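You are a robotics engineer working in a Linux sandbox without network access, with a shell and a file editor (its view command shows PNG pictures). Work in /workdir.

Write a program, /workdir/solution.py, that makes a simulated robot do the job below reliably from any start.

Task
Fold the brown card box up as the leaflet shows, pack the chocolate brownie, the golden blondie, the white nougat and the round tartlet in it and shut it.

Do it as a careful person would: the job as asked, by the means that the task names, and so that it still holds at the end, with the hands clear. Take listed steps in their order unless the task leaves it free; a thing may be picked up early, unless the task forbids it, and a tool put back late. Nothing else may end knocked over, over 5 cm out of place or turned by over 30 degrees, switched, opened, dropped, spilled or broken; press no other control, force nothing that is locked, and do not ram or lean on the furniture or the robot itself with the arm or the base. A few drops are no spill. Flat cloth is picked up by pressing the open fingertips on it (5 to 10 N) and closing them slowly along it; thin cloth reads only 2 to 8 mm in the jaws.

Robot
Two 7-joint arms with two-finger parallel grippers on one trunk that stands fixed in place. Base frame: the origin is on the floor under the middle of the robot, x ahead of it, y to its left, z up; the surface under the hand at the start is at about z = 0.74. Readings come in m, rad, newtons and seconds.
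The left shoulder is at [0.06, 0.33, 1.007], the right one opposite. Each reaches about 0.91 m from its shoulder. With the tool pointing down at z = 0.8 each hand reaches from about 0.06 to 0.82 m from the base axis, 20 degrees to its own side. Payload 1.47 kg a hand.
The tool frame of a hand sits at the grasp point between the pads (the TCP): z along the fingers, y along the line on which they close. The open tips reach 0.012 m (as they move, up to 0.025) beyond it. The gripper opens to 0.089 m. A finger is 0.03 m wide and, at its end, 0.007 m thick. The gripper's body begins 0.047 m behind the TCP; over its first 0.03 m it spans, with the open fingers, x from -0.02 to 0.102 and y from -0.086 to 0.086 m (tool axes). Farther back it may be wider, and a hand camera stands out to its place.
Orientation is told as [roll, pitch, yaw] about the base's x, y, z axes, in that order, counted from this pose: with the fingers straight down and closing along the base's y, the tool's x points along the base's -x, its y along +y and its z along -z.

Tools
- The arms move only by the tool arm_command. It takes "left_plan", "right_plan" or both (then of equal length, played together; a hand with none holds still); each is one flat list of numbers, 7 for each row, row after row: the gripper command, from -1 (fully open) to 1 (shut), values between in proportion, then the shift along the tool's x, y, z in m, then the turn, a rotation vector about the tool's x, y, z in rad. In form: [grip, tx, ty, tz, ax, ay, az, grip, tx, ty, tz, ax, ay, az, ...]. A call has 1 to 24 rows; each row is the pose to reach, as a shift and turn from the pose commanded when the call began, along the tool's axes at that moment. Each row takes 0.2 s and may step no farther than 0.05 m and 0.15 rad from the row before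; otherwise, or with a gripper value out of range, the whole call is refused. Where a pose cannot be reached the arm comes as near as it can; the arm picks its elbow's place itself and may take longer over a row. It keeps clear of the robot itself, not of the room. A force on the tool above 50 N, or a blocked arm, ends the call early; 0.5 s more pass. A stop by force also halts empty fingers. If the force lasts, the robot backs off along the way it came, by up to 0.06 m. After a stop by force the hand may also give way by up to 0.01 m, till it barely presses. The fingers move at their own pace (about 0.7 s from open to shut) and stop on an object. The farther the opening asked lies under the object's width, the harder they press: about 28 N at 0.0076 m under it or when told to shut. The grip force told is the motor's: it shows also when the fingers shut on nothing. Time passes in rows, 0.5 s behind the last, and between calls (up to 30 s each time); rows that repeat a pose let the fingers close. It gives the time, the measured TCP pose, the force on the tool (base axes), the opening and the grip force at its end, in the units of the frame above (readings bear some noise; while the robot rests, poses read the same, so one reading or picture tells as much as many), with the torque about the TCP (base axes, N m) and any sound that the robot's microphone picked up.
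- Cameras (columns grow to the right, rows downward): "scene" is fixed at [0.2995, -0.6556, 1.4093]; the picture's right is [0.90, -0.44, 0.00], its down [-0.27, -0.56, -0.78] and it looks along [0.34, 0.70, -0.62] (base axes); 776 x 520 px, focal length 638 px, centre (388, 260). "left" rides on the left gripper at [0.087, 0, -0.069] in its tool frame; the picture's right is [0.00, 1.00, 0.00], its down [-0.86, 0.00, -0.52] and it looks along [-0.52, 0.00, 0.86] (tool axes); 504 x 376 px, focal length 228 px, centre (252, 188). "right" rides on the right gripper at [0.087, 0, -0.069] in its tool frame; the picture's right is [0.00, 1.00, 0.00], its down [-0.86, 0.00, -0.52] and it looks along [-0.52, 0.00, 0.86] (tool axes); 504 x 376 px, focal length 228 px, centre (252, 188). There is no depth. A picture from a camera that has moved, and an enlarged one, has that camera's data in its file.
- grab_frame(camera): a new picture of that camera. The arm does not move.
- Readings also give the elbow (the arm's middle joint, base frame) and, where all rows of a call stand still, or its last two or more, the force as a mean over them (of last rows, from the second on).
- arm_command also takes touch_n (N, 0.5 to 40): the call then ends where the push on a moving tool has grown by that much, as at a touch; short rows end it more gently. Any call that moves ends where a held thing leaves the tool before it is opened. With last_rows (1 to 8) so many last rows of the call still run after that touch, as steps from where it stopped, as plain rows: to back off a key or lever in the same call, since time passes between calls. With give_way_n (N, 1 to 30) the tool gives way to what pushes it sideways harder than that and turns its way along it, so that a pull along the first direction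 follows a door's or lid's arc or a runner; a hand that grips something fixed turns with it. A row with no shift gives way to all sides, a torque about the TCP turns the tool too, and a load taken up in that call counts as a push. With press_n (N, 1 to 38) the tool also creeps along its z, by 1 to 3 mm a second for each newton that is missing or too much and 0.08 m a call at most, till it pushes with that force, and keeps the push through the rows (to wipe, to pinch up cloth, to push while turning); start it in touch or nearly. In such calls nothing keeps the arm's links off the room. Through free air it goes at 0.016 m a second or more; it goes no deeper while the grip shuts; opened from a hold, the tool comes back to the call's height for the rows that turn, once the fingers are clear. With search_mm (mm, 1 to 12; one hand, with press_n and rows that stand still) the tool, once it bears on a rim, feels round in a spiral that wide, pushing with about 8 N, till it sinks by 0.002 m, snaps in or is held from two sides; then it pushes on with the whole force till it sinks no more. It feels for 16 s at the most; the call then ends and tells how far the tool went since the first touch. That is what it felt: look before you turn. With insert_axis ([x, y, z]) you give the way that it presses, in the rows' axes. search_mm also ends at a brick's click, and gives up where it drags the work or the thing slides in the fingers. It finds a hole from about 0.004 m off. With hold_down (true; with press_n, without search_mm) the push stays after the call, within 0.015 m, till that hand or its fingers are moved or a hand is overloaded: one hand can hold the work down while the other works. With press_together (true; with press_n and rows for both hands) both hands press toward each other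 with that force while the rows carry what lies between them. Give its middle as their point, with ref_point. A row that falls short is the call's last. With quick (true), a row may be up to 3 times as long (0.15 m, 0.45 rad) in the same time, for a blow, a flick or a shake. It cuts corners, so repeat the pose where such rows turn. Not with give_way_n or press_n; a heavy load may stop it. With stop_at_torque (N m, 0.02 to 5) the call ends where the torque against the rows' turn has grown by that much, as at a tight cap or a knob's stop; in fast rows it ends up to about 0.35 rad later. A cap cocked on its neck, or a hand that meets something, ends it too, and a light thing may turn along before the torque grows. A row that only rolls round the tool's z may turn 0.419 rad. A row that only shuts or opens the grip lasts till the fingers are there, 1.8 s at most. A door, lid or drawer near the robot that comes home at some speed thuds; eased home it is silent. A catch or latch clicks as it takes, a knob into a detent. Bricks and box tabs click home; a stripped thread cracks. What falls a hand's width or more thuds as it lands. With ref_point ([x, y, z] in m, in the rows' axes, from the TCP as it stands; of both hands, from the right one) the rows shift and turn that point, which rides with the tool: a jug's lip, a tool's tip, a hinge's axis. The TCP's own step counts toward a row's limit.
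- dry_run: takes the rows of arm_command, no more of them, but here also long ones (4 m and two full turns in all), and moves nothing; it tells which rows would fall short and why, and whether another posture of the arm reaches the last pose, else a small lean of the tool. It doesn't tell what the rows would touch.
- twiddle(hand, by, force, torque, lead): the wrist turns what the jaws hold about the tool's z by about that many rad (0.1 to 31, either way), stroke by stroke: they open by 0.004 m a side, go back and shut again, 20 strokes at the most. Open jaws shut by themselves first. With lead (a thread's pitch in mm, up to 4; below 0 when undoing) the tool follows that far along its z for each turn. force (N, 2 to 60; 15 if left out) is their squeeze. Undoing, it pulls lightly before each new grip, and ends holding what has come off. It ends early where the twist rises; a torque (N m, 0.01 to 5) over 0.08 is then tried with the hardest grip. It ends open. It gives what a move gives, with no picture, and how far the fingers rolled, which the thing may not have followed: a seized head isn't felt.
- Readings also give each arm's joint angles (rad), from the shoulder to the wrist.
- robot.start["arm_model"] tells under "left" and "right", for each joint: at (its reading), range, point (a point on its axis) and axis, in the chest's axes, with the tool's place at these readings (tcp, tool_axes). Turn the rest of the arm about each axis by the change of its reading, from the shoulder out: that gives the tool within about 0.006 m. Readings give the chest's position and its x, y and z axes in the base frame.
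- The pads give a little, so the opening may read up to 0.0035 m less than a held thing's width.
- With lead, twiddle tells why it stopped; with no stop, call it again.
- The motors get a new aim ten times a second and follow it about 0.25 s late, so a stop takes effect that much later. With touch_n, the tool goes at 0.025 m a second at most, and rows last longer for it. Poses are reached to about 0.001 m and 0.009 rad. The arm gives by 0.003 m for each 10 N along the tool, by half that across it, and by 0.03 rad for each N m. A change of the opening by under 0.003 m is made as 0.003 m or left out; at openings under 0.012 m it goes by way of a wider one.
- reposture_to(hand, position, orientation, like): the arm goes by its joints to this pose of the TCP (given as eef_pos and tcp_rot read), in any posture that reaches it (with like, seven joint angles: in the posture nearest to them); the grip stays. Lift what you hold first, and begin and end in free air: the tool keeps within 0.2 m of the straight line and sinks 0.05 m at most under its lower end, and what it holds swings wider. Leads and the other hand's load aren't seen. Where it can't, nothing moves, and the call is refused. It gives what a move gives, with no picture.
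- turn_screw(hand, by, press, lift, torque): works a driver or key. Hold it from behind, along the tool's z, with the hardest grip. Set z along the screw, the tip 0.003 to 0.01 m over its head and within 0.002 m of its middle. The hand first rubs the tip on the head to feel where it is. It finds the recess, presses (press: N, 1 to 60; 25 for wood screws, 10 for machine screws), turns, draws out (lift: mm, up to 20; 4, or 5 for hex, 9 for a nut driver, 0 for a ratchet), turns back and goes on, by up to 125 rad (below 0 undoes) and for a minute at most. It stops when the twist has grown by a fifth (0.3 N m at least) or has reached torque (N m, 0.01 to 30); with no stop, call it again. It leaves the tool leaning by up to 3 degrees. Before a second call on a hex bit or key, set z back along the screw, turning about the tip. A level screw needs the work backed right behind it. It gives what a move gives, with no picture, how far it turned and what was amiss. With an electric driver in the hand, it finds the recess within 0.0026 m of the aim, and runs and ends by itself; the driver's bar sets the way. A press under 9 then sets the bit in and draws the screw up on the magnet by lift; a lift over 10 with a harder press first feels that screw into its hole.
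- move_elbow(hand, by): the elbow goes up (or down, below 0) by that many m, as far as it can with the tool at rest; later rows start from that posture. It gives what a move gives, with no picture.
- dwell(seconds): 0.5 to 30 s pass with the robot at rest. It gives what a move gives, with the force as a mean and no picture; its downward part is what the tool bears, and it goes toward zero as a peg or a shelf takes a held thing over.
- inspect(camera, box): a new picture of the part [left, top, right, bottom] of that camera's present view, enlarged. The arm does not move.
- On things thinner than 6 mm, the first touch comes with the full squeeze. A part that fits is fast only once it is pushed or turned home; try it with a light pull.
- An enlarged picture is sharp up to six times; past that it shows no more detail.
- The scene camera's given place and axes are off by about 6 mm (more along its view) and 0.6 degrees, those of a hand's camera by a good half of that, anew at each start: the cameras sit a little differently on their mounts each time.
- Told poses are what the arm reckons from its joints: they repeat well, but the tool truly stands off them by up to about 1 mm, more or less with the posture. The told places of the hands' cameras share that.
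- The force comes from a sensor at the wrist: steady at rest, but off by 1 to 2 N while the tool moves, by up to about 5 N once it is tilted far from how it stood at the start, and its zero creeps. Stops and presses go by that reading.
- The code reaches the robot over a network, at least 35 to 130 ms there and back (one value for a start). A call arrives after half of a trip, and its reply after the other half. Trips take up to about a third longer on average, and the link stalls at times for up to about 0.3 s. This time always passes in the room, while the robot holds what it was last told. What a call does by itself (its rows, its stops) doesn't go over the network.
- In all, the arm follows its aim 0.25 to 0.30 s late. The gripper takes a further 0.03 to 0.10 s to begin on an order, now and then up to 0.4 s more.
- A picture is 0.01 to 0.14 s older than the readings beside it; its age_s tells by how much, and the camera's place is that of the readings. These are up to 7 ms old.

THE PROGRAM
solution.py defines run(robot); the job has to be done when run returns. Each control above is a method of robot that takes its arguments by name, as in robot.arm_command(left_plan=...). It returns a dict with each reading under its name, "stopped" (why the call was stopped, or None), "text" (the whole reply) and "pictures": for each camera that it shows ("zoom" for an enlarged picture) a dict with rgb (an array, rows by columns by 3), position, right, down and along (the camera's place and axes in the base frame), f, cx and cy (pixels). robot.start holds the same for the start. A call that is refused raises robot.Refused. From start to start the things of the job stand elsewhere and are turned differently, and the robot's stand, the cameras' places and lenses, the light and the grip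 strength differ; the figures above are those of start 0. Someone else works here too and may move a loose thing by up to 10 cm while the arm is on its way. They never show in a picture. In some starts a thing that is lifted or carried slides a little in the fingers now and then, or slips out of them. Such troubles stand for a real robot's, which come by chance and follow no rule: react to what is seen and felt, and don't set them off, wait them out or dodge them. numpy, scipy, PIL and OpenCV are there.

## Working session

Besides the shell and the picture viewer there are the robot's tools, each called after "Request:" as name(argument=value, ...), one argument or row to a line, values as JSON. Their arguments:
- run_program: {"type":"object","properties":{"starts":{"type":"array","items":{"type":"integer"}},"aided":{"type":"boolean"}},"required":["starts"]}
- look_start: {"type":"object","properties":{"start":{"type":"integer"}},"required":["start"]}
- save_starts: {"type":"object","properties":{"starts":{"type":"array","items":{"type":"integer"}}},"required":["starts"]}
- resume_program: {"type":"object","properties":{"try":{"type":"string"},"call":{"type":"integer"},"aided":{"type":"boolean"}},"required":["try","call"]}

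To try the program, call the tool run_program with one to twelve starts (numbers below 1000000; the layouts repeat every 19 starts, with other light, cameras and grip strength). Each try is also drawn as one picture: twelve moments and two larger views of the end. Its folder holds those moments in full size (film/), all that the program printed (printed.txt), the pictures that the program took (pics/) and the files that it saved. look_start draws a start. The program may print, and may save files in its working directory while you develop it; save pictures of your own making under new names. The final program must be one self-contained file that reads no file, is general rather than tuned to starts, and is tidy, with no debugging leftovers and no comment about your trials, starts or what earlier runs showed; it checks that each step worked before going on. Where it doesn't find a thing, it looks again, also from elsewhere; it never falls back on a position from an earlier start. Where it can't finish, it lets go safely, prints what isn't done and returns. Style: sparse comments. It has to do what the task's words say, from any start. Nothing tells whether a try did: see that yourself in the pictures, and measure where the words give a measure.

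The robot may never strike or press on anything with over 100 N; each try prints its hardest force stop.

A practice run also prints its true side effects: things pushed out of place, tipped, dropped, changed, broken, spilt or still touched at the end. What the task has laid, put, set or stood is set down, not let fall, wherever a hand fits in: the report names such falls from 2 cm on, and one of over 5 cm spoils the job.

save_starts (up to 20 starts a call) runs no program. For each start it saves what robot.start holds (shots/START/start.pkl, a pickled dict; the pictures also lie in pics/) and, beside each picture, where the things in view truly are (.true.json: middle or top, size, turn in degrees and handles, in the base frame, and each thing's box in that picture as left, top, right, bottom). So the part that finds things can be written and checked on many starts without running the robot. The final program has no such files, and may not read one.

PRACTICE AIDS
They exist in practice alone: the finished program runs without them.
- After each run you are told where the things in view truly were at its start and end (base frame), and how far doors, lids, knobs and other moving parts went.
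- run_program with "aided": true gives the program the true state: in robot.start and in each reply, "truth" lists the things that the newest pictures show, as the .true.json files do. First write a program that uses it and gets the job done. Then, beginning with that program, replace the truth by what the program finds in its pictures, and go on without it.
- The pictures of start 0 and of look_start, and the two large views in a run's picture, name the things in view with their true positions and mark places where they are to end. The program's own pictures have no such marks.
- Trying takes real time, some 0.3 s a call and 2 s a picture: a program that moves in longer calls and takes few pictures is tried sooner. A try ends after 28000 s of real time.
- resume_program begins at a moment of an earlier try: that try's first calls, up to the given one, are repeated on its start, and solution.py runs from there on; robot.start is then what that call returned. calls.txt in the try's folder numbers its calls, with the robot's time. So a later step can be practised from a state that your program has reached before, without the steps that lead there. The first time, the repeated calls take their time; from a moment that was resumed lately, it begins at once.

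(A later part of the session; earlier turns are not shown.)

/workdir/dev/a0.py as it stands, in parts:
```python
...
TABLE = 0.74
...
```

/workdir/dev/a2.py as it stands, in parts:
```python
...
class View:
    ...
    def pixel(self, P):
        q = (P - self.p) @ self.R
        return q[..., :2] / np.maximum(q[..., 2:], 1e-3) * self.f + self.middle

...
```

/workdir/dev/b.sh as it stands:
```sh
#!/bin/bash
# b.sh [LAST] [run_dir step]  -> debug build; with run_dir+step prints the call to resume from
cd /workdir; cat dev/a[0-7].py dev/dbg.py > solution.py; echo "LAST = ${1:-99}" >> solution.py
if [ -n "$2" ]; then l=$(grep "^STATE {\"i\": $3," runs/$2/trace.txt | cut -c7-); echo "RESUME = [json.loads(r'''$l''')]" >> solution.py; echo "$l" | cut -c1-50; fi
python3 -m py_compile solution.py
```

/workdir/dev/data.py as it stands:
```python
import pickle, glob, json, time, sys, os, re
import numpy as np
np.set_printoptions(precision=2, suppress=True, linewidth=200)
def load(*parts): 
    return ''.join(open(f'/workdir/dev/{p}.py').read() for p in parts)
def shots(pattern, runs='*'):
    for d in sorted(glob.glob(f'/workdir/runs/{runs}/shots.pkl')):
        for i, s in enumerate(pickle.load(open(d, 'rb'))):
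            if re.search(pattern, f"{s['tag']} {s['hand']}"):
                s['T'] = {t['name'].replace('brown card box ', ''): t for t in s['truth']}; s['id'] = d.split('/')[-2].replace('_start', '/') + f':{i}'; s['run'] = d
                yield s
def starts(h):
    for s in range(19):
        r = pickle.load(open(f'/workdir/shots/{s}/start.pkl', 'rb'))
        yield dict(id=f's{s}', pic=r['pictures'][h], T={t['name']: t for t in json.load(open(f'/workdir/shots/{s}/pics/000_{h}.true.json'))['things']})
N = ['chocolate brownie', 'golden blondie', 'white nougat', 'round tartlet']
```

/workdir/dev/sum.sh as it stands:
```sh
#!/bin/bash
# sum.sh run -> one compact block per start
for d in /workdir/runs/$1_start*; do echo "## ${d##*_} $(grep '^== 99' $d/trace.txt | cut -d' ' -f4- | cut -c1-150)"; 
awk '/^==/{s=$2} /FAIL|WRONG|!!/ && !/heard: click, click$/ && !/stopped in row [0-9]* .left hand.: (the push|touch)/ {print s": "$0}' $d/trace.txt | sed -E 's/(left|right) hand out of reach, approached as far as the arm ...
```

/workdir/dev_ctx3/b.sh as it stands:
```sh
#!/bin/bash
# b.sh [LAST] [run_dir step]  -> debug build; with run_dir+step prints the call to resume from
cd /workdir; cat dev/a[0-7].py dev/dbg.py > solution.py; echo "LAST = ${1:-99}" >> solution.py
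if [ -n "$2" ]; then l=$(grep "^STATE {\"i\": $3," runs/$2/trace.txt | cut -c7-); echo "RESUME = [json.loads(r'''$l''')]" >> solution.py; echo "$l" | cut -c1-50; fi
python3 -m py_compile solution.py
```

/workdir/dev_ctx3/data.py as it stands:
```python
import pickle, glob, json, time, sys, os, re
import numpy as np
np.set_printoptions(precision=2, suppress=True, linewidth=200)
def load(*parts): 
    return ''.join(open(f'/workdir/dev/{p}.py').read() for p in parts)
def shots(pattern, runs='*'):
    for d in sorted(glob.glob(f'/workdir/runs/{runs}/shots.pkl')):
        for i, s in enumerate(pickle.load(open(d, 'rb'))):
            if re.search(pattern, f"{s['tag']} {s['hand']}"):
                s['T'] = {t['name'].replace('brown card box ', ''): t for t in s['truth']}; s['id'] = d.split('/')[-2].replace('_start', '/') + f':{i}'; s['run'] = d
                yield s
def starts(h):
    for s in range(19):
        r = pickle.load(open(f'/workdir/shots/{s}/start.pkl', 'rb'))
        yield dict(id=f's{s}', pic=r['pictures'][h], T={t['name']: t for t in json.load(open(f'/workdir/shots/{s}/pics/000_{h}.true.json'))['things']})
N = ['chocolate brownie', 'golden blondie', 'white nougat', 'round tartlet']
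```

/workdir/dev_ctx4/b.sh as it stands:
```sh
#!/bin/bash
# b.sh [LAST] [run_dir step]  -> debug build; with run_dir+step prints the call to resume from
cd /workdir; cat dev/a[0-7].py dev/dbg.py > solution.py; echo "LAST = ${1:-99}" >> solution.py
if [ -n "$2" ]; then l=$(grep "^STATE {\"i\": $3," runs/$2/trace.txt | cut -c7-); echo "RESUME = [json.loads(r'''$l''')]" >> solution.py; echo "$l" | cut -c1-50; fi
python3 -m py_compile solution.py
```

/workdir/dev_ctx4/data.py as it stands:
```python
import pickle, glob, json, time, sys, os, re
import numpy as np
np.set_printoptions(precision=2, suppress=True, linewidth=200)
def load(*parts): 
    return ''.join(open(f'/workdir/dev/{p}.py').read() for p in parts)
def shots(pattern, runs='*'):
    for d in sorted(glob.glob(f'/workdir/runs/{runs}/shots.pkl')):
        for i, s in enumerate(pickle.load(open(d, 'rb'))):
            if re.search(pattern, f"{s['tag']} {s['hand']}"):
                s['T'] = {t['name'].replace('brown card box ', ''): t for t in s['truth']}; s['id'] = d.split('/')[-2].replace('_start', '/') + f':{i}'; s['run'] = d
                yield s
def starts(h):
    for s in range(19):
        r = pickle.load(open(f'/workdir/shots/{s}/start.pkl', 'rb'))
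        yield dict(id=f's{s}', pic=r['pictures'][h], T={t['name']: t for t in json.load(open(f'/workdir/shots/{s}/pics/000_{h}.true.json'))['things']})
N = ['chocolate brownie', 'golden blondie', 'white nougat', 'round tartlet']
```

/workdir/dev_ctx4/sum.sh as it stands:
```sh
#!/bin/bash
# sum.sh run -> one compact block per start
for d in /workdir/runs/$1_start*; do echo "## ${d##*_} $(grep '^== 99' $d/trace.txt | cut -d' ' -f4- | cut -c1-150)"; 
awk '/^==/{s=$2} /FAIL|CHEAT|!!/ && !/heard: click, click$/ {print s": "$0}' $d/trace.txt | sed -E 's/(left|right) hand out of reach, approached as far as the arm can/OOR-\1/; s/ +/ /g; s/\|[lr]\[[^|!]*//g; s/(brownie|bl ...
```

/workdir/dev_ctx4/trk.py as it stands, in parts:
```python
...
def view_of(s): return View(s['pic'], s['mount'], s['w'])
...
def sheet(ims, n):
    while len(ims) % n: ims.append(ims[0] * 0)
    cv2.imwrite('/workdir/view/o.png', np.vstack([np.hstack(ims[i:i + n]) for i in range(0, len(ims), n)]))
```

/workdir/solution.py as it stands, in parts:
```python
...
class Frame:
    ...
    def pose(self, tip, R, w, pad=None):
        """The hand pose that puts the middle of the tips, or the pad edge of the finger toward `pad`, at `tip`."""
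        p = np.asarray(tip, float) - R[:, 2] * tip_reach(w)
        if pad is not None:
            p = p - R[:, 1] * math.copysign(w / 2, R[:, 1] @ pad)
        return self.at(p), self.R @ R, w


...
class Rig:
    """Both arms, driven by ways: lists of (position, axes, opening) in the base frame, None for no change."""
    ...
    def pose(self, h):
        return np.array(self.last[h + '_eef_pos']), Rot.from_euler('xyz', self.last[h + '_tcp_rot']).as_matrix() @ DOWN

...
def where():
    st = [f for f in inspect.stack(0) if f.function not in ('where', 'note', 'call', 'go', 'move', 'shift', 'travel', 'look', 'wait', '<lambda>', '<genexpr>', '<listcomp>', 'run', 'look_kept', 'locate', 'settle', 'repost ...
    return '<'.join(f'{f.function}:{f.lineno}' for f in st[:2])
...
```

```bash
cd /workdir; sed -i 's/(the push|touch)/the force on the tool changed/' dev/sum.sh; T(){ awk "/^== $2 /,/^== $3 /" runs/$1/trace.txt | grep -v "^STATE\|^JOINTS\|view_box" | sed -E 's/ +/ /g; s/stopped in row/STOP/' | cut -c1-150; }; T 052_start2 5 6 | grep roll_; echo; T 052_start4 5 6 | grep roll_ | tail -16;  echo; T 052_start2 12 13; T 052_start4 12 13; echo; T 052_start6 0 99 | tail -22
```

```text
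190 roll_front:925<front_wall:1234 fw=90 iw=77 lfe=90 rfe=90 wt=12 |l[0,0,3] w3.7 g0.0 |r[-1,6,33] w0.0 g22.0
191 roll_front:926<front_wall:1234 iw=79 |l[0,1,3] w66.0 g1.4 |r[-1,6,32] w0.0 g22.1
192 roll_front:927<front_wall:1234 fw=88 iw=87 wt=10 |l[0,0,2] w44.5 g0.7 |r[-1,5,32] w0.0 g22.3
193 let_go:791<roll_front:928 |l[0,0,2] w44.5 g1.5 |r[-1,0,0] w0.0 g21.7
194 roll_front:931<front_wall:1234 fw=91 iw=96 |l[-1,0,3] w42.2 g1.0 |r[-1,0,0] w0.0 g21.5
195 roll_front:931<front_wall:1234 iw=102 |l[0,0,2] w37.1 g1.5 |r[-1,0,0] w0.0 g21.0 !! STOP 3 (left hand): the held thing left the tool; the commande
196 roll_front:931<front_wall:1234 iw=104 |l[0,-1,7] w36.7 g1.0 |r[-1,0,0] w0.0 g20.9
197 roll_front:931<front_wall:1234 iw=109 wt=12 |l[0,0,11] w34.3 g6.6 |r[-1,0,0] w0.0 g21.1
198 roll_front:931<front_wall:1234 iw=116 ls=83 wt=15 |l[-2,-1,14] w30.3 g15.1 |r[-1,0,0] w0.0 g21.9
199 roll_front:931<front_wall:1234 iw=118 rs=84 wt=18 |l[-3,0,18] w26.5 g22.7 |r[-1,0,0] w0.0 g21.9
200 roll_front:931<front_wall:1234 ls=85 wt=24 |l[-1,4,18] w24.1 g21.6 |r[-1,0,0] w0.0 g21.6
201 roll_front:931<front_wall:1234 iw=124 ls=87 rs=87 wt=44 |l[-1,4,15] w13.9 g22.6 |r[-1,0,0] w0.0 g21.5
202 roll_front:933<front_wall:1234 iw=121 wt=58 |l[-2,1,14] w9.2 g20.1 |r[-1,0,0] w0.0 g21.2
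203 roll_front:934<front_wall:1234 |l[-2,0,15] w9.2 g20.6 |r[-1,0,0] w0.0 g21.3
204 roll_front:939<front_wall:1234 |l[-1,1,14] w9.2 g20.4 |r[0,0,3] w0.0 g21.5
205 roll_front:939<front_wall:1234 iw=120 wt=60 |l[-1,2,13] w9.2 g20.4 |r[0,-1,7] w0.0 g21.4
206 roll_front:939<front_wall:1234 |l[-1,2,13] w9.2 g20.4 |r[0,-3,12] w0.0 g21.7
207 roll_front:939<front_wall:1234 |l[0,3,13] w9.2 g20.4 |r[1,-4,17] w0.0 g21.3
208 roll_front:939<front_wall:1234 iw=116 wt=63 |l[0,3,12] w9.2 g21.0 |r[2,-7,23] w0.0 g21.1
209 roll_front:939<front_wall:1234 iw=107 ls=88 rs=88 wt=73 |l[0,3,10] w9.5 g20.5 |r[1,-6,25] w0.0 g21.4
210 roll_front:939<front_wall:1234 iw=101 wt=80 |l[1,4,9] w9.5 g21.3 |r[2,-7,29] w0.0 g21.8 !! heard: click, click
211 let_go:791<roll_front:940 |l[-1,2,10] w9.5 g21.1 |r[-1,0,0] w0.0 g21.6
212 roll_front:941<front_wall:1234 |r[-1,0,0] w0.0 g20.9
213 roll_front:942<front_wall:1234 |r[-1,0,0] w0.0 g21.2

198 roll_front:931<front_wall:1234 iw=110 wt=15 |l[-1,0,8] w32.8 g3.4 |r[0,2,0] w0.0 g22.8
199 roll_front:931<front_wall:1234 iw=116 ls=84 wt=18 |l[-2,-1,13] w28.8 g14.2 |r[0,2,0] w0.0 g22.6
200 roll_front:931<front_wall:1234 iw=119 wt=22 |l[-1,3,16] w24.5 g24.4 |r[0,2,0] w0.0 g22.6
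201 roll_front:931<front_wall:1234 iw=122 ls=86 rs=86 wt=34 |l[-2,2,15] w18.4 g19.2 |r[0,2,0] w0.0 g22.9
202 roll_front:931<front_wall:1234 wt=49 |l[-1,3,16] w11.5 g20.6 |r[0,2,0] w0.0 g23.0
203 roll_front:933<front_wall:1234 iw=120 wt=59 |l[-1,2,15] w9.4 g14.2 |r[0,1,0] w0.0 g22.4
204 roll_front:934<front_wall:1234 |l[-1,2,14] w9.4 g14.5 |r[1,0,0] w0.0 g22.8
205 roll_front:939<front_wall:1234 ls=88 rs=88 |l[-1,2,15] w9.4 g14.4 |r[1,1,3] w0.0 g22.6
206 roll_front:939<front_wall:1234 |l[-1,3,14] w9.4 g14.2 |r[3,-2,9] w0.0 g22.8
207 roll_front:939<front_wall:1234 iw=117 wt=62 |l[-1,3,14] w9.4 g15.1 |r[4,-4,15] w0.0 g22.5
208 roll_front:939<front_wall:1234 iw=110 wt=70 |l[0,4,12] w9.7 g14.7 |r[3,-3,16] w0.0 g22.3
209 roll_front:939<front_wall:1234 iw=108 wt=72 |l[0,5,11] w9.7 g15.0 |r[4,-6,23] w0.0 g21.6
210 roll_front:939<front_wall:1234 iw=101 wt=80 |l[1,6,10] w9.7 g15.6 |r[6,-7,29] w0.0 g21.8 !! heard: click, click
211 let_go:791<roll_front:940 |l[0,3,11] w9.7 g15.2 |r[0,1,0] w0.0 g22.5
212 roll_front:941<front_wall:1234 wt=78 |r[1,1,0] w0.0 g22.6
213 roll_front:942<front_wall:1234 |r[1,0,0] w0.0 g22.6

== 12 tucking the lid in call 360 t=649 bw=91 fw=90 iw=104 lbe=95 lfe=90 llw=87 ls=89 lid=68 lf=69 rbe=95 rfe=90 rlw=87 rs=89 wt=75 [0.477, -0.184, 0.
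361 approach:679<tuck_in:1205 
364 tuck_in:1207 box[0.475,-0.184,0.741]-95/0 brownie[0.508,-0.221,0.753]-5/0 blondie[0.515,-0.152,0.753]-5/0 tartlet[0.455,-0.146,0.753]0/0 nougat[0.
365 tuck_in:1208 |l[-1,-3,1] w26.5 g0.1 |r[-1,2,0] w70.4 g0.0
366 stiffly:240<tuck_in:1209 lid=69 lf=116 |l[0,-4,1] w26.9 g1.3 |r[-1,3,-1] w70.4 g0.0
367 stiffly:241<tuck_in:1209 lf=119 |l[0,-4,1] w26.9 g1.0 |r[-1,4,-2] w70.4 g0.1
368 tuck_in:1211 box[0.473,-0.184,0.741]-95/0 blondie[0.513,-0.151,0.753]-5/0 lid=76 tartlet[0.453,-0.146,0.753]0/0 |l[-2,-1,1] w27.5 g3.6
369 tuck_in:1212 bw=89 box[0.463,-0.183,0.741]-94/0 brownie[0.497,-0.22,0.753]-4/0 blondie[0.503,-0.151,0.753]-4/0 lf=92 tartlet[0.442,-0.146,0.753]0/
370 tuck_in:1212 
371 tuck_in:1213 
 gauge lid 75 true 75
== 13 pressing the lid down call 376 t=675 bw=89 fw=90 iw=104 lbe=95 lfe=90 llw=87 ls=89 lid=75 lf=92 rbe=95 rfe=90 rlw=87 rs=89 wt=75 [0.463, -0.183,
== 12 tucking the lid in call 361 t=659 bw=90 fw=90 iw=104 lbe=93 lfe=90 llw=87 ls=89 lid=68 lf=69 rbe=94 rfe=90 rlw=86 rs=89 wt=74 [0.476, -0.187, 0.
362 approach:679<tuck_in:1205 
365 tuck_in:1207 
366 tuck_in:1208 
367 stiffly:240<tuck_in:1209 lid=70 lf=114 |l[1,-3,2] w25.9 g1.4 |r[0,3,-1] w69.8 g0.0
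368 stiffly:241<tuck_in:1209 lf=117 |l[1,-3,2] w25.9 g1.1 |r[0,4,-2] w69.8 g0.1
369 tuck_in:1211 lid=76 lf=114 |l[1,-2,3] w27.4 g2.8 |r[1,3,0] w69.8 g0.2
370 tuck_in:1212 box[0.47,-0.186,0.741]-96/0 brownie[0.5,-0.224,0.753]-6/0 blondie[0.507,-0.156,0.753]-7/0 lf=97 tartlet[0.444,-0.15,0.753]-45/0 nouga
371 tuck_in:1213 
 gauge lid 77 true 77
== 13 pressing the lid down call 376 t=683 bw=91 fw=90 iw=104 lbe=92 lfe=90 llw=87 ls=89 lid=77 lf=97 rbe=94 rfe=90 rlw=87 rs=89 wt=74 [0.47, -0.186, 

26 bring:771<lay_out:1239 |l[0,0,0] w0.0 g22.8 |r[0,0,1] w0.0 g23.1
27 bring:771<lay_out:1239 |r[0,1,0] w0.0 g22.8
28 bring:771<lay_out:1239 |r[0,0,0] w0.0 g22.2
29 overview:598<find_box:604 
30 overview:598<find_box:604 
32 drag:742<bring:770 |l[0,0,0] w0.0 g22.6 |r[0,1,0] w0.0 g21.2
33 drag:743<bring:770 |l[0,0,0] w0.0 g22.9 |r[0,0,0] w0.0 g21.7
34 drag:745<bring:770 |l[1,0,0] w0.0 g22.5 |r[0,0,1] w0.0 g21.0
35 bear:255<drag:748 |l[2,-1,8] w0.0 g22.6 |r[0,0,0] w0.0 g21.9
36 bear:255<drag:748 |l[1,-1,8] w0.0 g22.2 |r[3,-1,8] w0.0 g21.6
37 bear:255<drag:748 |l[2,-1,8] w0.0 g22.3 |r[0,1,7] w0.0 g21.6
38 drag:761<bring:770 |l[1,-1,8] w0.0 g22.4 |r[0,1,7] w0.0 g22.0
39 drag:761<bring:770 box[0.469,-0.183,0.742]-166/0 |l[0,4,6] w0.0 g22.3 |r[3,1,9] w0.0 g21.6
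40 drag:761<bring:770 box[0.481,-0.169,0.742]-154/0 |l[-1,3,8] w0.0 g22.0 |r[4,1,9] w0.0 g22.3
41 drag:761<bring:770 box[0.494,-0.16,0.742]-143/0 |l[-2,3,9] w0.0 g21.4 |r[3,1,8] w0.0 g21.9
42 drag:761<bring:770 box[0.507,-0.154,0.742]-133/0 |l[-3,2,7] w0.0 g21.9 |r[3,2,7] w0.0 g22.3
43 drag:761<bring:770 box[0.517,-0.152,0.742]-125/0 |l[1,0,1] w0.0 g22.2 |r[-1,1,2] w0.0 g21.6 !! STOP 7 (right hand): the force on the tool passed it
FAIL a hand has run into something
44 withdraw:235 |r[0,0,0] w0.0 g21.0
45 withdraw:235 
46 withdraw:236 
== 99 end call 46 t=74 [0.516, -0.153, 0.742] -125.0
```

```bash
cd /workdir; ls runs/052_start6/film; python3 - <<'E'
import cv2,glob,numpy as np
f=sorted(glob.glob('runs/052_start6/film/*'))
ims=[cv2.imread(x) for x in f[-4:]]; print([i.shape for i in ims])
ims=[cv2.resize(i,(700,int(700*i.shape[0]/i.shape[1]))) for i in ims]
cv2.imwrite('view/o.png',np.vstack([np.hstack(ims[:2]),np.hstack(ims[2:])]))
E
grep "^STATE\|^JOINTS" runs/052_start6/trace.txt | tail -2 | cut -c1-330; sed -n 40,46p runs/052_start6/calls.txt
```

```text
00_0s.png
01_7s.png
02_15s.png
03_21s.png
04_27s.png
05_32s.png
06_43s.png
07_51s.png
08_56s.png
09_64s.png
10_70s.png
11_74s.png
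[(400, 640, 3), (400, 640, 3), (400, 640, 3), (400, 640, 3)]
JOINTS [0.3, 0.1, 0.4, 2.0, -0.1, 0.8, 0.1] [0.3, 0.6, -0.3, 1.4, 0.2, 0.8, -0.1]
STATE {"i": 99, "n": 46, "clock": 73.5, "B": [0.45925000000000005, -0.19625, 0.74, -177.25], "folds": "{}", "room": [0.398, 1.0, 0.08934000000000002], "mount": {"left": [0.0, 0.0, 0.0, 0.0, 0.0, 0.0], "right": [0.0, 0.0, 0.0, 0.0, 0.0, 0.0]}, "w": {"left": 0.015, "right": 0.015}, "bakes": {"chocolate brownie": [0.739, 0.23600000
40 61.3 s arm_command
41 63.6 s arm_command
42 65.6 s arm_command
43 67.6 s arm_command
44 69.7 s arm_command
45 71.9 s arm_command
46 73.5 s arm_command
```

View /workdir/view/o.png

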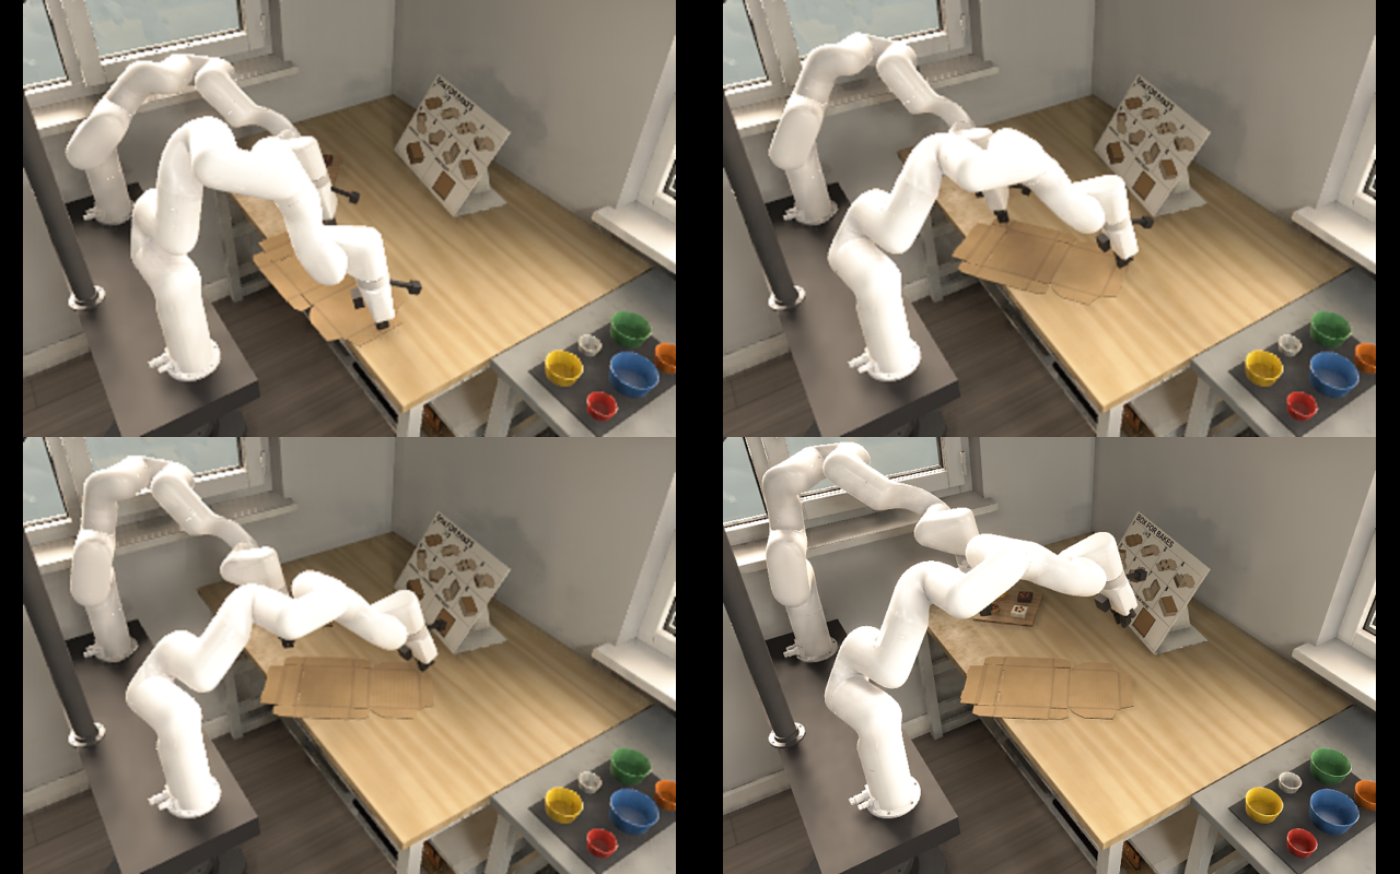

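```bash
cd /workdir; dev/b.sh 0; cat >> solution.py <<'E'
_go = Rig.go
def go(g, ways, *a, **k):
    drag_ = where().startswith(('drag', 'go')) and len(ways) == 2
    try: return _go(g, ways, *a, **k)
    finally:
        if drag_: print('   J', np.round(g.last['right_joint angles'], 2), np.round(g.pose('right')[0], 4), np.round(ways['right'][-1][0], 4) if ways['right'][-1][0] is not None else '', 't', g.last['clock'], g.last['text'] if g.last['stopped'] else '', file=TRACE)
Rig.go = go
E
```

```text
(no output)
```

Request:
run_program(
  starts=[6],
)

```text
start 6: the program ran to its end; ended at 136 s after 98 calls; force stops 0; side effects: none; picture: runs/053_start6/film.png
truly, at the start (base frame, m): brown card box middle [0.559, -0.205, 0.741], turned 149.0 degrees; chocolate brownie middle [0.738, 0.231, 0.76], turned 142.0 degrees; brown card box inside top [0.558, -0.206, 0.743], turned 149.0 degrees; golden blondie middle [0.672, 0.292, 0.76], turned 132.0 degrees; white nougat middle [0.678, 0.165, 0.76], turned 135.0 degrees; round tartlet middle [0.611, 0.225, 0.76], turned 138.0 degrees; square board middle [0.675, 0.228, 0.745], turned 138.0 degrees; brown card box right side middle [0.465, -0.149, 0.741], turned to 0.0 degrees (shut 90.0, open 0.0); brown card box right back ear middle [0.415, -0.233, 0.741], turned to 0.0 degrees (shut 90.0, open 0.0); brown card box right front ear middle [0.518, -0.061, 0.741], turned to -0.0 degrees (shut 90.0, open 0.0); brown card box back wall middle [0.508, -0.29, 0.741], turned to -0.0 degrees (shut 90.0, open 0.0); brown card box front wall middle [0.61, -0.12, 0.741], turned to -0.0 degrees (shut 90.0, open 0.0); brown card box right lid wing middle [0.373, -0.322, 0.741], turned to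 0.0 degrees (shut 90.0, open 0.0); brown card box wall top middle [0.623, -0.097, 0.741], turned to -0.0 degrees (shut 90.0, open 0.0); brown card box inner wall middle [0.637, -0.076, 0.741], turned to 0.0 degrees (shut 90.0, open 0.0); brown card box lid middle [0.46, -0.371, 0.741], turned to -0.0 degrees (shut 90.0, open 0.0)
truly, at the end (base frame, m): brown card box middle [0.555, -0.133, 0.742], turned -98.0 degrees; brown card box inside top [0.556, -0.133, 0.743], turned -98.0 degrees; golden blondie middle [0.672, 0.292, 0.76], turned 132.0 degrees; white nougat middle [0.678, 0.165, 0.76], turned 135.0 degrees; round tartlet middle [0.611, 0.225, 0.76], turned 138.0 degrees; brown card box right side middle [0.54, -0.241, 0.742], turned to -0.0 degrees (shut 90.0, open 0.0); brown card box left side middle [0.57, -0.025, 0.742], turned to -0.0 degrees (shut 90.0, open 0.0); brown card box left front ear middle [0.469, -0.011, 0.742], turned to 0.0 degrees (shut 90.0, open 0.0); brown card box right front ear middle [0.439, -0.227, 0.742], turned to 0.0 degrees (shut 90.0, open 0.0); brown card box right back ear middle [0.637, -0.254, 0.742], turned to -0.0 degrees (shut 90.0, open 0.0); brown card box front wall middle [0.456, -0.119, 0.742], turned to 0.0 degrees (shut 90.0, open 0.0); brown card box left back ear middle [0.667, -0.038, 0.742], turned to 0.0 degrees (shut 90.0, open 0.0); brown card box wall top middle [0.431, -0.116, 0.742], turned to -0.0 degrees (shut 90.0, open 0.0); brown card box back wall middle [0.653, -0.146, 0.742], turned to -0.0 degrees (shut 90.0, open 0.0); brown card box inner wall middle [0.405, -0.112, 0.742], turned to 0.0 degrees (shut 90.0, open 0.0); brown card box right lid wing middle [0.735, -0.258, 0.742], turned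 to 0.1 degrees (shut 90.0, open 0.0)
truly, parts that move: brown card box right side turns from 90 (shut) to 0 (open) degrees: 0 at the start, 0 to 0 on the way, -0 at the end; brown card box right back ear turns from 90 (shut) to 0 (open) degrees: 0 at the start, 0 to 0 on the way, -0 at the end; brown card box right front ear turns from 90 (shut) to 0 (open) degrees: -0 at the start, -0 to -0 on the way, 0 at the end; brown card box back wall turns from 90 (shut) to 0 (open) degrees: -0 at the start, -0 to -0 on the way, -0 at the end; brown card box front wall turns from 90 (shut) to 0 (open) degrees: -0 at the start, -0 to -0 on the way, 0 at the end; brown card box right lid wing turns from 90 (shut) to 0 (open) degrees: 0 at the start, 0 to 0.1 on the way, 0.1 at the end; brown card box wall top turns from 90 (shut) to 0 (open) degrees: -0 at the start, -0 to -0 on the way, -0 at the end; brown card box inner wall turns from 90 (shut) to 0 (open) degrees: 0 at the start, 0 to 0.1 on the way, 0 at the end
t=136
```

```bash
cd /workdir; tail -n +30 runs/053_start6/trace.txt | grep -v "^STATE" | tail -42 | cut -c1-700
```

```text
63 bring:771<lay_out:1239  |l[0,-1,0] w0.0 g22.5 |r[0,0,0] w0.0 g22.7
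64 bring:771<lay_out:1239  |r[0,0,0] w0.0 g22.2
65 bring:771<lay_out:1239  |r[1,0,0] w0.0 g22.8
66 overview:598<find_box:604 
67 overview:598<find_box:604 
69 drag:742<bring:770  |l[0,0,0] w0.0 g19.9 |r[0,0,0] w0.0 g22.0
   J [ 0.36  0.38 -0.27  1.91  0.15  0.69 -0.1 ] [ 0.6386 -0.265   0.8688]  t 106.1 
70 drag:743<bring:770  |l[1,0,0] w0.0 g20.0 |r[0,0,0] w0.0 g22.1
   J [ 0.32  0.54 -0.21  1.95  0.21  0.49 -0.14] [ 0.6383 -0.264   0.7813] [ 0.6376 -0.2647  0.7802] t 107.5 
71 drag:745<bring:770  |l[0,-1,0] w0.0 g20.0 |r[0,0,1] w0.0 g22.4
   J [ 0.31  0.56 -0.2   1.95  0.22  0.47 -0.15] [ 0.638  -0.2645  0.7696] [ 0.6376 -0.2647  0.7692] t 108.7 
72 bear:255<drag:748  |l[0,-3,8] w0.0 g22.1 |r[0,0,0] w0.0 g21.8
73 bear:255<drag:748  |l[-1,-1,8] w0.0 g21.8 |r[0,0,1] w0.0 g22.8
74 bear:255<drag:748  |l[0,-1,7] w0.0 g22.1 |r[0,-1,7] w0.0 g21.5
75 bear:255<drag:748  |l[0,-1,8] w0.0 g22.0 |r[1,-2,9] w0.0 g22.1
76 bear:255<drag:748  |l[0,-1,7] w0.0 g22.1 |r[1,-1,8] w0.0 g21.5
77 drag:761<bring:770  |l[1,1,6] w0.0 g21.9 |r[4,-3,10] w0.0 g22.2
   J [ 0.3   0.57 -0.2   1.94  0.22  0.48 -0.16] [ 0.6391 -0.2636  0.7693] [ 0.6381 -0.2611  0.7629] t 113.4 
78 drag:761<bring:770  |l[1,1,8] w0.0 g22.1 |r[4,-2,7] w0.0 g22.4
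   J [ 0.31  0.58 -0.2   1.93  0.22  0.48 -0.15] [ 0.6422 -0.2606  0.7693] [ 0.6414 -0.2584  0.764 ] t 114.2 
79 drag:761<bring:770  |l[0,2,7] w0.0 g22.1 |r[4,-2,9] w0.0 g21.9
   J [ 0.31  0.58 -0.2   1.91  0.22  0.49 -0.15] [ 0.645  -0.2583  0.7693] [ 0.6443 -0.2558  0.7634] t 115.0 
80 drag:761<bring:770  |l[0,2,8] w0.0 g22.3 |r[3,-2,8] w0.0 g21.6
   J [ 0.32  0.6  -0.2   1.9   0.21  0.5  -0.14] [ 0.6484 -0.2552  0.7693] [ 0.6474 -0.2531  0.7637] t 115.8 
81 drag:761<bring:770  |l[0,2,7] w0.0 g21.8 |r[4,-3,9] w0.0 g22.2
   J [ 0.32  0.6  -0.2   1.88  0.21  0.5  -0.14] [ 0.6513 -0.2524  0.7692] [ 0.6504 -0.2503  0.7634] t 116.5 
82 drag:761<bring:770  |l[0,3,9] w0.0 g22.2 |r[4,-2,8] w0.0 g21.9
   J [ 0.31  0.61 -0.19  1.87  0.21  0.5  -0.15] [ 0.6544 -0.2494  0.7693] [ 0.6535 -0.2476  0.7638] t 117.3 
83 drag:762<bring:770  |l[0,0,0] w0.0 g20.0 |r[0,0,0] w0.0 g21.8
   J [ 0.34  0.42 -0.23  1.84  0.14  0.72 -0.1 ] [ 0.6539 -0.2495  0.8697] [ 0.6544 -0.2494  0.8693] t 118.7 
84 bring:771<lay_out:1239  |l[0,0,0] w0.0 g19.8 |r[0,0,0] w0.0 g22.1
85 bring:771<lay_out:1239  |r[0,0,0] w0.0 g22.3
86 bring:771<lay_out:1239  |r[1,0,0] w0.0 g22.2
87 overview:598<find_box:604 
88 overview:598<find_box:604 
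90 calibrate:640<lay_out:1240 
93 calibrate:640<lay_out:1240 
96 calibrate:640<lay_out:1240 
== 1 raising the right wall call 98 t=136  None None
JOINTS [0.2, 0.3, 0.5, 1.7, -0.3, 1.0, 0.9] [1.0, -0.1, -0.8, 2.2, -0.1, 0.8, 0.3]
== 99 end call 98 t=136  None None
JOINTS [0.2, 0.3, 0.5, 1.7, -0.3, 1.0, 0.9] [1.0, -0.1, -0.8, 2.2, -0.1, 0.8, 0.3]
```

```bash
cd /workdir; sed -E 's/ w0.0 g[0-9.]+//g; s/ +/ /g' runs/053_start6/trace.txt | grep -v "^STATE" | awk '/^3[6-9] |^4[0-9] |^5[0-9] |^6[0-2] /{p=1} p' | head -48 | cut -c1-130; sed -n 30,46p runs/052_start6/calls.txt | tr '\n' ';'
```

```text
36 bear:255<drag:748 |l[1,-1,7] |r[1,0,7]
37 drag:761<bring:770 |l[0,4,7] |r[4,1,9]
 J [ 0.18 0.39 -0.39 2.28 0.38 0.36 -0.28] [ 0.542 -0.4536 0.7693] [ 0.5427 -0.4531 0.7659] t 57.6 
38 drag:761<bring:770 |l[-2,4,8] |r[3,1,9]
 J [ 0.19 0.55 -0.34 2. 0.36 0.47 -0.24] [ 0.6209 -0.4128 0.7693] [ 0.6212 -0.4127 0.7664] t 59.8 
39 drag:761<bring:770 |l[-2,3,9] |r[3,2,8]
 J [ 0.21 0.7 -0.28 1.73 0.34 0.54 -0.21] [ 0.692 -0.3601 0.7696] [ 0.6925 -0.3608 0.7671] t 62.0 
40 drag:761<bring:770 |l[-3,2,9] |r[3,2,8]
 J [ 0.24 0.84 -0.24 1.52 0.32 0.51 -0.2 ] [ 0.753 -0.2985 0.7703] [ 0.7532 -0.2994 0.7676] t 64.2 
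41 drag:761<bring:770 |l[-4,0,8] |r[2,2,6]
 J [ 0.28 0.99 -0.21 1.27 0.3 0.52 -0.16] [ 0.8026 -0.2299 0.7703] [ 0.8033 -0.2311 0.7679] t 66.3 
42 drag:761<bring:770 |l[-1,-5,11] |r[3,3,7]
 J [ 0.32 1.17 -0.19 0.98 0.26 0.55 -0.12] [ 0.8391 -0.1572 0.7686] [ 0.841 -0.1588 0.7664] t 68.4 
43 drag:762<bring:770 |l[1,0,0] |r[0,0,0]
 J [ 0.33 1.01 -0.21 0.98 0.24 0.71 -0.09] [ 0.8386 -0.1565 0.8673] [ 0.8391 -0.1572 0.8686] t 69.8 
44 bring:771<lay_out:1239 |l[1,0,0] |r[0,0,0]
45 bring:771<lay_out:1239 |r[0,0,0]
46 bring:771<lay_out:1239 |r[0,0,0]
47 overview:598<find_box:604 
48 overview:598<find_box:604 
50 drag:742<bring:770 |l[0,-1,0] |r[0,0,0]
 J [ 0.34 0.15 -0.29 2.23 0.08 0.59 -0.05] [ 0.5653 -0.3035 0.8689] t 83.2 
51 drag:743<bring:770 |l[1,0,1] |r[1,0,0]
 J [ 0.3 0.35 -0.22 2.27 0.2 0.36 -0.15] [ 0.5619 -0.3027 0.7797] [ 0.5634 -0.3034 0.7802] t 84.5 
52 drag:745<bring:770 |l[0,0,0] |r[1,0,1]
 J [ 0.28 0.37 -0.21 2.27 0.22 0.34 -0.16] [ 0.5624 -0.3035 0.7696] [ 0.5634 -0.3034 0.7692] t 85.7 
53 bear:255<drag:748 |l[1,-3,8] |r[0,0,1]
54 bear:255<drag:748 |l[1,-2,9] |r[0,0,1]
55 bear:255<drag:748 |l[1,-2,9] |r[2,-1,7]
56 drag:761<bring:770 |l[0,2,8] |r[5,-1,9]
 J [ 0.29 0.41 -0.21 2.21 0.21 0.37 -0.15] [ 0.5782 -0.2959 0.7693] [ 0.5789 -0.2944 0.765 ] t 89.0 
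57 drag:761<bring:770 |l[0,2,8] |r[4,-1,9]
 J [ 0.3 0.45 -0.2 2.14 0.2 0.4 -0.14] [ 0.5937 -0.2877 0.7691] [ 0.5944 -0.2861 0.7654] t 90.0 
58 drag:761<bring:770 |l[-1,2,8] |r[4,-1,6]
 J [ 0.29 0.49 -0.19 2.08 0.2 0.42 -0.14] [ 0.609 -0.2779 0.7693] [ 0.6099 -0.2772 0.7655] t 91.0 
59 drag:761<bring:770 |l[-1,2,9] |r[4,-2,9]
 J [ 0.3 0.53 -0.19 2. 0.19 0.46 -0.14] [ 0.6239 -0.2689 0.7691] [ 0.6251 -0.2677 0.7645] t 92.0 
60 drag:761<bring:770 |l[-1,2,9] |r[4,-1,8]
 J [ 0.3 0.57 -0.18 1.93 0.19 0.49 -0.13] [ 0.6397 -0.2586 0.7691] [ 0.6406 -0.2576 0.7649] t 93.0 
61 drag:761<bring:770 |l[-2,1,9] |r[4,-2,8]
 J [ 0.3 0.61 -0.18 1.86 0.18 0.52 -0.12] [ 0.6553 -0.248 0.7692] [ 0.6558 -0.2469 0.7648] t 94.0 
62 drag:762<bring:770 |l[1,-1,0] |r[0,0,0]
 J [ 0.35 0.43 -0.24 1.82 0.14 0.73 -0.09] [ 0.6544 -0.2472 0.8687] [ 0.6553 -0.248 0.8692] t 95.5 
63 bring:771<lay_out:1239 |l[0,-1,0] |r[0,0,0]
64 bring:771<lay_out:1239 |r[0,0,0]
65 bring:771<lay_out:1239 |r[1,0,0]
66 overview:598<find_box:604 
67 overview:598<find_box:604 
30 47.3 s reposture_to;31 47.3 s grab_frame;32 51.3 s arm_command;33 52.7 s arm_command;34 53.9 s arm_command;35 54.8 s arm_command;36 55.6 s arm_command;37 56.4 s arm_command;38 57.2 s arm_command;39 59.1 s arm_command;40 61.3 s arm_command;41 63.6 s arm_command;42 65.6 s arm_command;43 67.6 s arm_command;44 69.7 s arm_command;45 71.9 s arm_command;46 73.5 s arm_command;
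```

```bash
cd /workdir/dev; cat > /tmp/g7.py <<'E'
import sys; sys.path.insert(0,'/workdir/dev')
from trk import *
ims=[]
for run in ('052_start6','052_start10','052_start2'):
    S=list(shots('overview|survey|find_box',run)); s=[s for s in S if s['hand']=='right'][0]; v=view_of(s)
    im=cv2.resize(s['pic']['rgb'][...,::-1].copy(),None,fx=1,fy=1)
    for x in (0.8,0.9,1.0):
        a,b=v.pixel(np.array([(x,-0.6,TABLE),(x,0.3,TABLE)])); cv2.line(im,tuple(a.astype(int)),tuple(b.astype(int)),(0,0,255),1)
    for y in (-0.4,-0.2,0):
        a,b=v.pixel(np.array([(0.5,y,TABLE),(1.1,y,TABLE)])); cv2.line(im,tuple(a.astype(int)),tuple(b.astype(int)),(255,0,0),1)
    ims.append(im)
sheet(ims,3)
E
python3 /tmp/g7.py; grep -ho '"room": [^]]*]' /workdir/runs/052_start*/trace.txt | uniq | grep -v null
```

```text
"room": [0.29400000000000004, 1.0, 0.037000000000000005]
"room": [0.45000000000000007, 1.0, 0.05367000000000001]
"room": [0.35000000000000003, 1.0, -0.044329999999999994]
"room": [0.24600000000000005, 0.806, -0.02500000000000001]
"room": [0.398, 1.0, 0.10067000000000002]
"room": [0.29400000000000004, 1.0, 0.15400000000000003]
"room": [0.398, 1.0, 0.08934000000000002]
"room": [0.24600000000000005, 0.782, 0.11367000000000001]
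```

View /workdir/view/o.png

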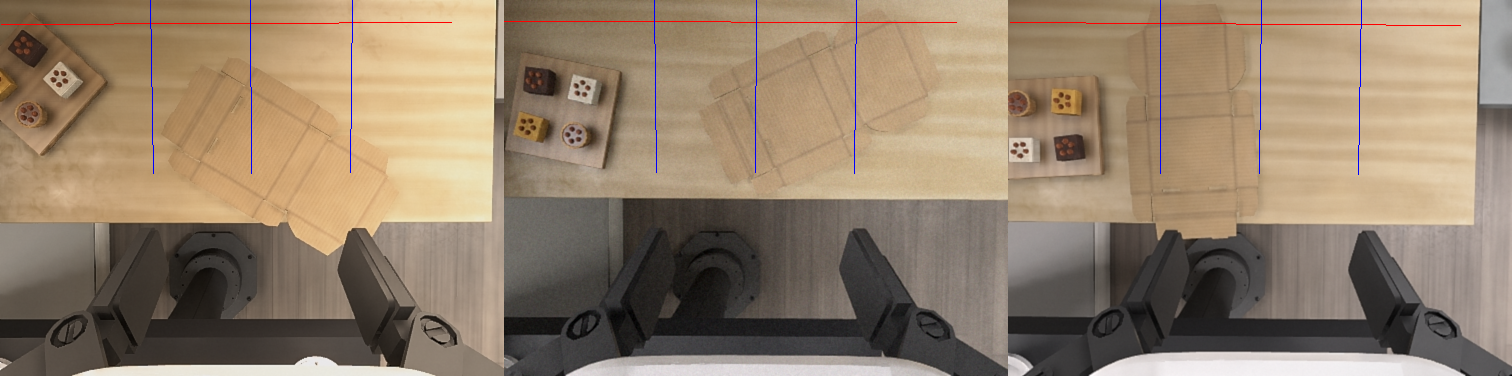

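```bash
cd /workdir; for d in runs/052_start* runs/050_start*; do echo -n "${d#runs/}: "; awk '/^== 1 /{exit} /drag:7[46][12]|drag:[0-9]+<bring/{ if ($0 ~ /box\[/) {match($0,/box\[[^ ]*/); s=substr($0,RSTART+3,RLENGTH-3); sub(/,0.74[0-9]*/,"",s); sub(/\/0/,"",s); last=s; sub(/.*\]/,"",s); printf "%s ", s} } /overview.*find_box/{ if (last!="") printf "=> %s | ", last; last=""}' $d/trace.txt; echo; done; grep "drag:761" runs/052_start{1,9,16}/trace.txt | sed -E 's/ w0.0 g[0-9.]+//g; s/.*\|l/l/' | tr '\n' ' ' | cut -c1-1200
```

```text
052_start1: 167 -180 -166 -154 -142 -130 => [0.536,-0.161]-130 | -126 -122 -117 -113 -109 -104 => [0.521,-0.143]-104 | 
052_start10: -149 -142 -136 -129 -123 -117 => [0.588,-0.172]-117 | -115 -112 -110 -108 -106 -103 => [0.573,-0.145]-103 | -102 -101 -100 -99 -97 -96 => [0.564,-0.132]-96 | 
052_start12: -101 -101 -101 -100 -100 -100 -99 => [0.505,-0.226]-99 | 
052_start16: -167 -158 -150 -141 -133 -125 -117 => [0.472,-0.212]-117 | -116 -114 -112 -111 -109 -107 => [0.483,-0.206]-107 | 
052_start2: -88 -89 -90 -92 -93 -95 => [0.564,-0.114]-95 | 
052_start4: -166 -156 -146 -136 -127 -118 => [0.527,-0.131]-118 | -116 -114 -111 -109 -106 -104 => [0.524,-0.134]-104 | 
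052_start6: 160 171 175 178 -180 -177 => [0.458,-0.198]-177 | -166 -154 -143 -133 -125 
052_start9: -177 -165 -155 -144 -133 -123 => [0.449,-0.136]-123 | -121 -119 -117 -115 -113 -111 => [0.46,-0.135]-111 | 
050_start0: 
050_start12: -101 -100 -100 => [0.515,-0.22]-100 | 
050_start4: -166 -156 -146 -136 -127 -117 => [0.529,-0.128]-117 | -115 -113 -110 -108 -106 -103 => [0.524,-0.132]-103 | 
050_start8: -19 -32 -43 -56 -68 -79 => [0.509,-0.145]-79 | -81 -84 -86 -89 -92 -95 => [0.513,-0.137]-95 | 
l[0,-1,7] |r[1,-1,8] l[-3,1,8] |r[4,-2,8] l[-4,-1,9] |r[3,0,8] l[-3,-3,8] |r[4,0,8] l[-3,-3,8] |r[3,2,8] l[-2,-4,9] |r[3,3,8] l[-1,-4,8] |r[2,3,6] l[-2,1,8] |r[4,-1,10] l[-2,1,7] |r[4,0,8] l[-3,2,6] |r[3,0,7] l[-2,2,6] |r[4,0,8] l[-3,1,7] |r[3,0,7] l[-4,1,7] |r[4,0,8] l[-3,3,8] |r[4,2,11] l[-4,3,9] |r[3,1,8] l[-5,2,9] |r[3,1,8] l[-5,0,8] |r[2,1,6] l[-4,-1,9] |r[2,2,7] l[-4,-2,10] |r[2,2,4] l[-1,-1,8] |r[1,-1,8] l[-3,-1,9] |r[5,-2,11] l[-3,0,7] |r[4,-2,9] l[-3,-1,10] |r[4,-1,7] l[-3,-1,8] |r[4,-2,9] l[-2,-1,7] |r[4,-1,8] l[-3,-1,10] |r[4,-1,8] l[-2,-3,8] |r[0,-4,9] l[-3,2,6] |r[4,-1,10] l[-3,2,8] |r[4,-1,8] l[-3,1,8] |r[3,0,8] l[-3,0,7] |r[2,1,5] l[-4,1,8] |r[4,0,9] l[-4,0,9] |r[3,1,7] l[-1,2,8] |r[3,-2,8] l[-2,3,8] |r[3,-1,7] l[-2,2,8] |r[4,-2,9] l[-3,1,9] |r[4,-1,8] l[-3,1,8] |r[4,-1,8] l[-3,1,10] |r[4,-2,8] 
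```

```bash
cd /workdir; T(){ awk "/^== $2 /,/^== $3 /" runs/$1/trace.txt | grep -v "^STATE\|^JOINTS\|view_box" | sed -E 's/ +/ /g; s/stopped in row/STOP/; s/(brownie|blondie|tartlet|nougat)\[[^ ]* //g' | cut -c1-150; }; T 052_start2 13 99; T 052_start9 11 99; grep "^JOINTS" runs/052_start9/trace.txt | tail -2
```

```text
== 13 pressing the lid down call 376 t=675 bw=89 fw=90 iw=104 lbe=95 lfe=90 llw=87 ls=89 lid=75 lf=92 rbe=95 rfe=90 rlw=87 rs=89 wt=75 [0.463, -0.183,
377 press_lid:1220 
378 press_lid:1220 
379 approach:679<press_lid:1221 |l[0,-1,0] w0.0 g22.7
381 press_lid:1222 |l[0,0,0] w0.0 g22.8
382 press_lid:1224 box[0.464,-0.188,0.741]-94/0 iw=92 lid=80 lf=88 wt=88 |l[-10,-6,39] w0.0 g22.5
383 bear:255<press_lid:1225 |l[3,2,10] w0.0 g22.9
384 bear:255<press_lid:1225 |l[0,0,11] w0.0 g22.1
385 crease_in:796<press_lid:1226 |l[0,0,11] w0.0 g23.2
386 let_go:791<press_lid:1227 |l[-2,-1,5] w0.0 g23.1
 WRONG locate 2 0.37
 gauge lid 75 true 80
 WRONG gauge lid 75 80
FAIL check
393 press_lid:1220 lbe=89
394 press_lid:1220 
395 approach:679<press_lid:1221 |l[0,-1,0] w0.0 g22.6
397 press_lid:1222 |l[0,-1,0] w0.0 g23.0
398 press_lid:1224 iw=89 wt=91 |l[-13,-8,39] w0.0 g22.5
399 bear:255<press_lid:1225 box[0.463,-0.186,0.741]-95/0 |l[4,1,10] w0.0 g22.2
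400 bear:255<press_lid:1225 |l[1,0,10] w0.0 g22.7
401 crease_in:796<press_lid:1226 |l[1,0,11] w0.0 g22.8
402 let_go:791<press_lid:1227 |l[-2,-1,5] w0.0 g23.1
 WRONG locate 2 0.37
 gauge lid 75 true 80
 WRONG gauge lid 75 80
FAIL check
== 99 end call 408 t=732 bw=89 fw=89 iw=89 lbe=89 lfe=90 llw=87 ls=89 lid=80 lf=88 rbe=95 rfe=90 rlw=87 rs=89 wt=90 [0.463, -0.185, 0.741] -95.0
== 11 guiding the wings in call 345 t=630 bw=39 fw=90 iw=104 lbe=95 lfe=90 llw=54 ls=89 lf=70 rbe=95 rfe=90 rlw=54 rs=89 wt=75 [0.458, -0.185, 0.741] 
351 approach:679<raise_lid:1161 !! right hand out of reach, approached as far as the arm can: row 7 (row 7: the arm would meet the other arm; short by
FAIL an arm does not reach
352 withdraw:235 !! left hand out of reach, approached as far as the arm can: row 4 (row 4: the arm would meet the other arm; short by 0.015 m and 0.0
353 withdraw:235 
354 withdraw:236 !! left hand out of reach, approached as far as the arm can: row 1 (row 1: the arm would meet the other arm; short by 0.013 m and 0.0
== 99 end call 354 t=643 bw=39 fw=90 iw=104 lbe=95 lfe=90 llw=54 ls=89 lf=70 rbe=95 rfe=90 rlw=54 rs=89 wt=75 [0.458, -0.185, 0.741] -95.0
JOINTS [0.5, 0.2, 0.4, 1.9, -0.2, 1.0, 1.0] [-0.4, -0.3, 0.0, 2.3, 0.0, 1.2, -0.3]
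JOINTS [1.0, 0.4, 0.3, 1.9, -1.1, 0.9, 2.0] [-0.1, 0.6, -0.2, 1.3, 0.7, 1.4, -0.2]
```

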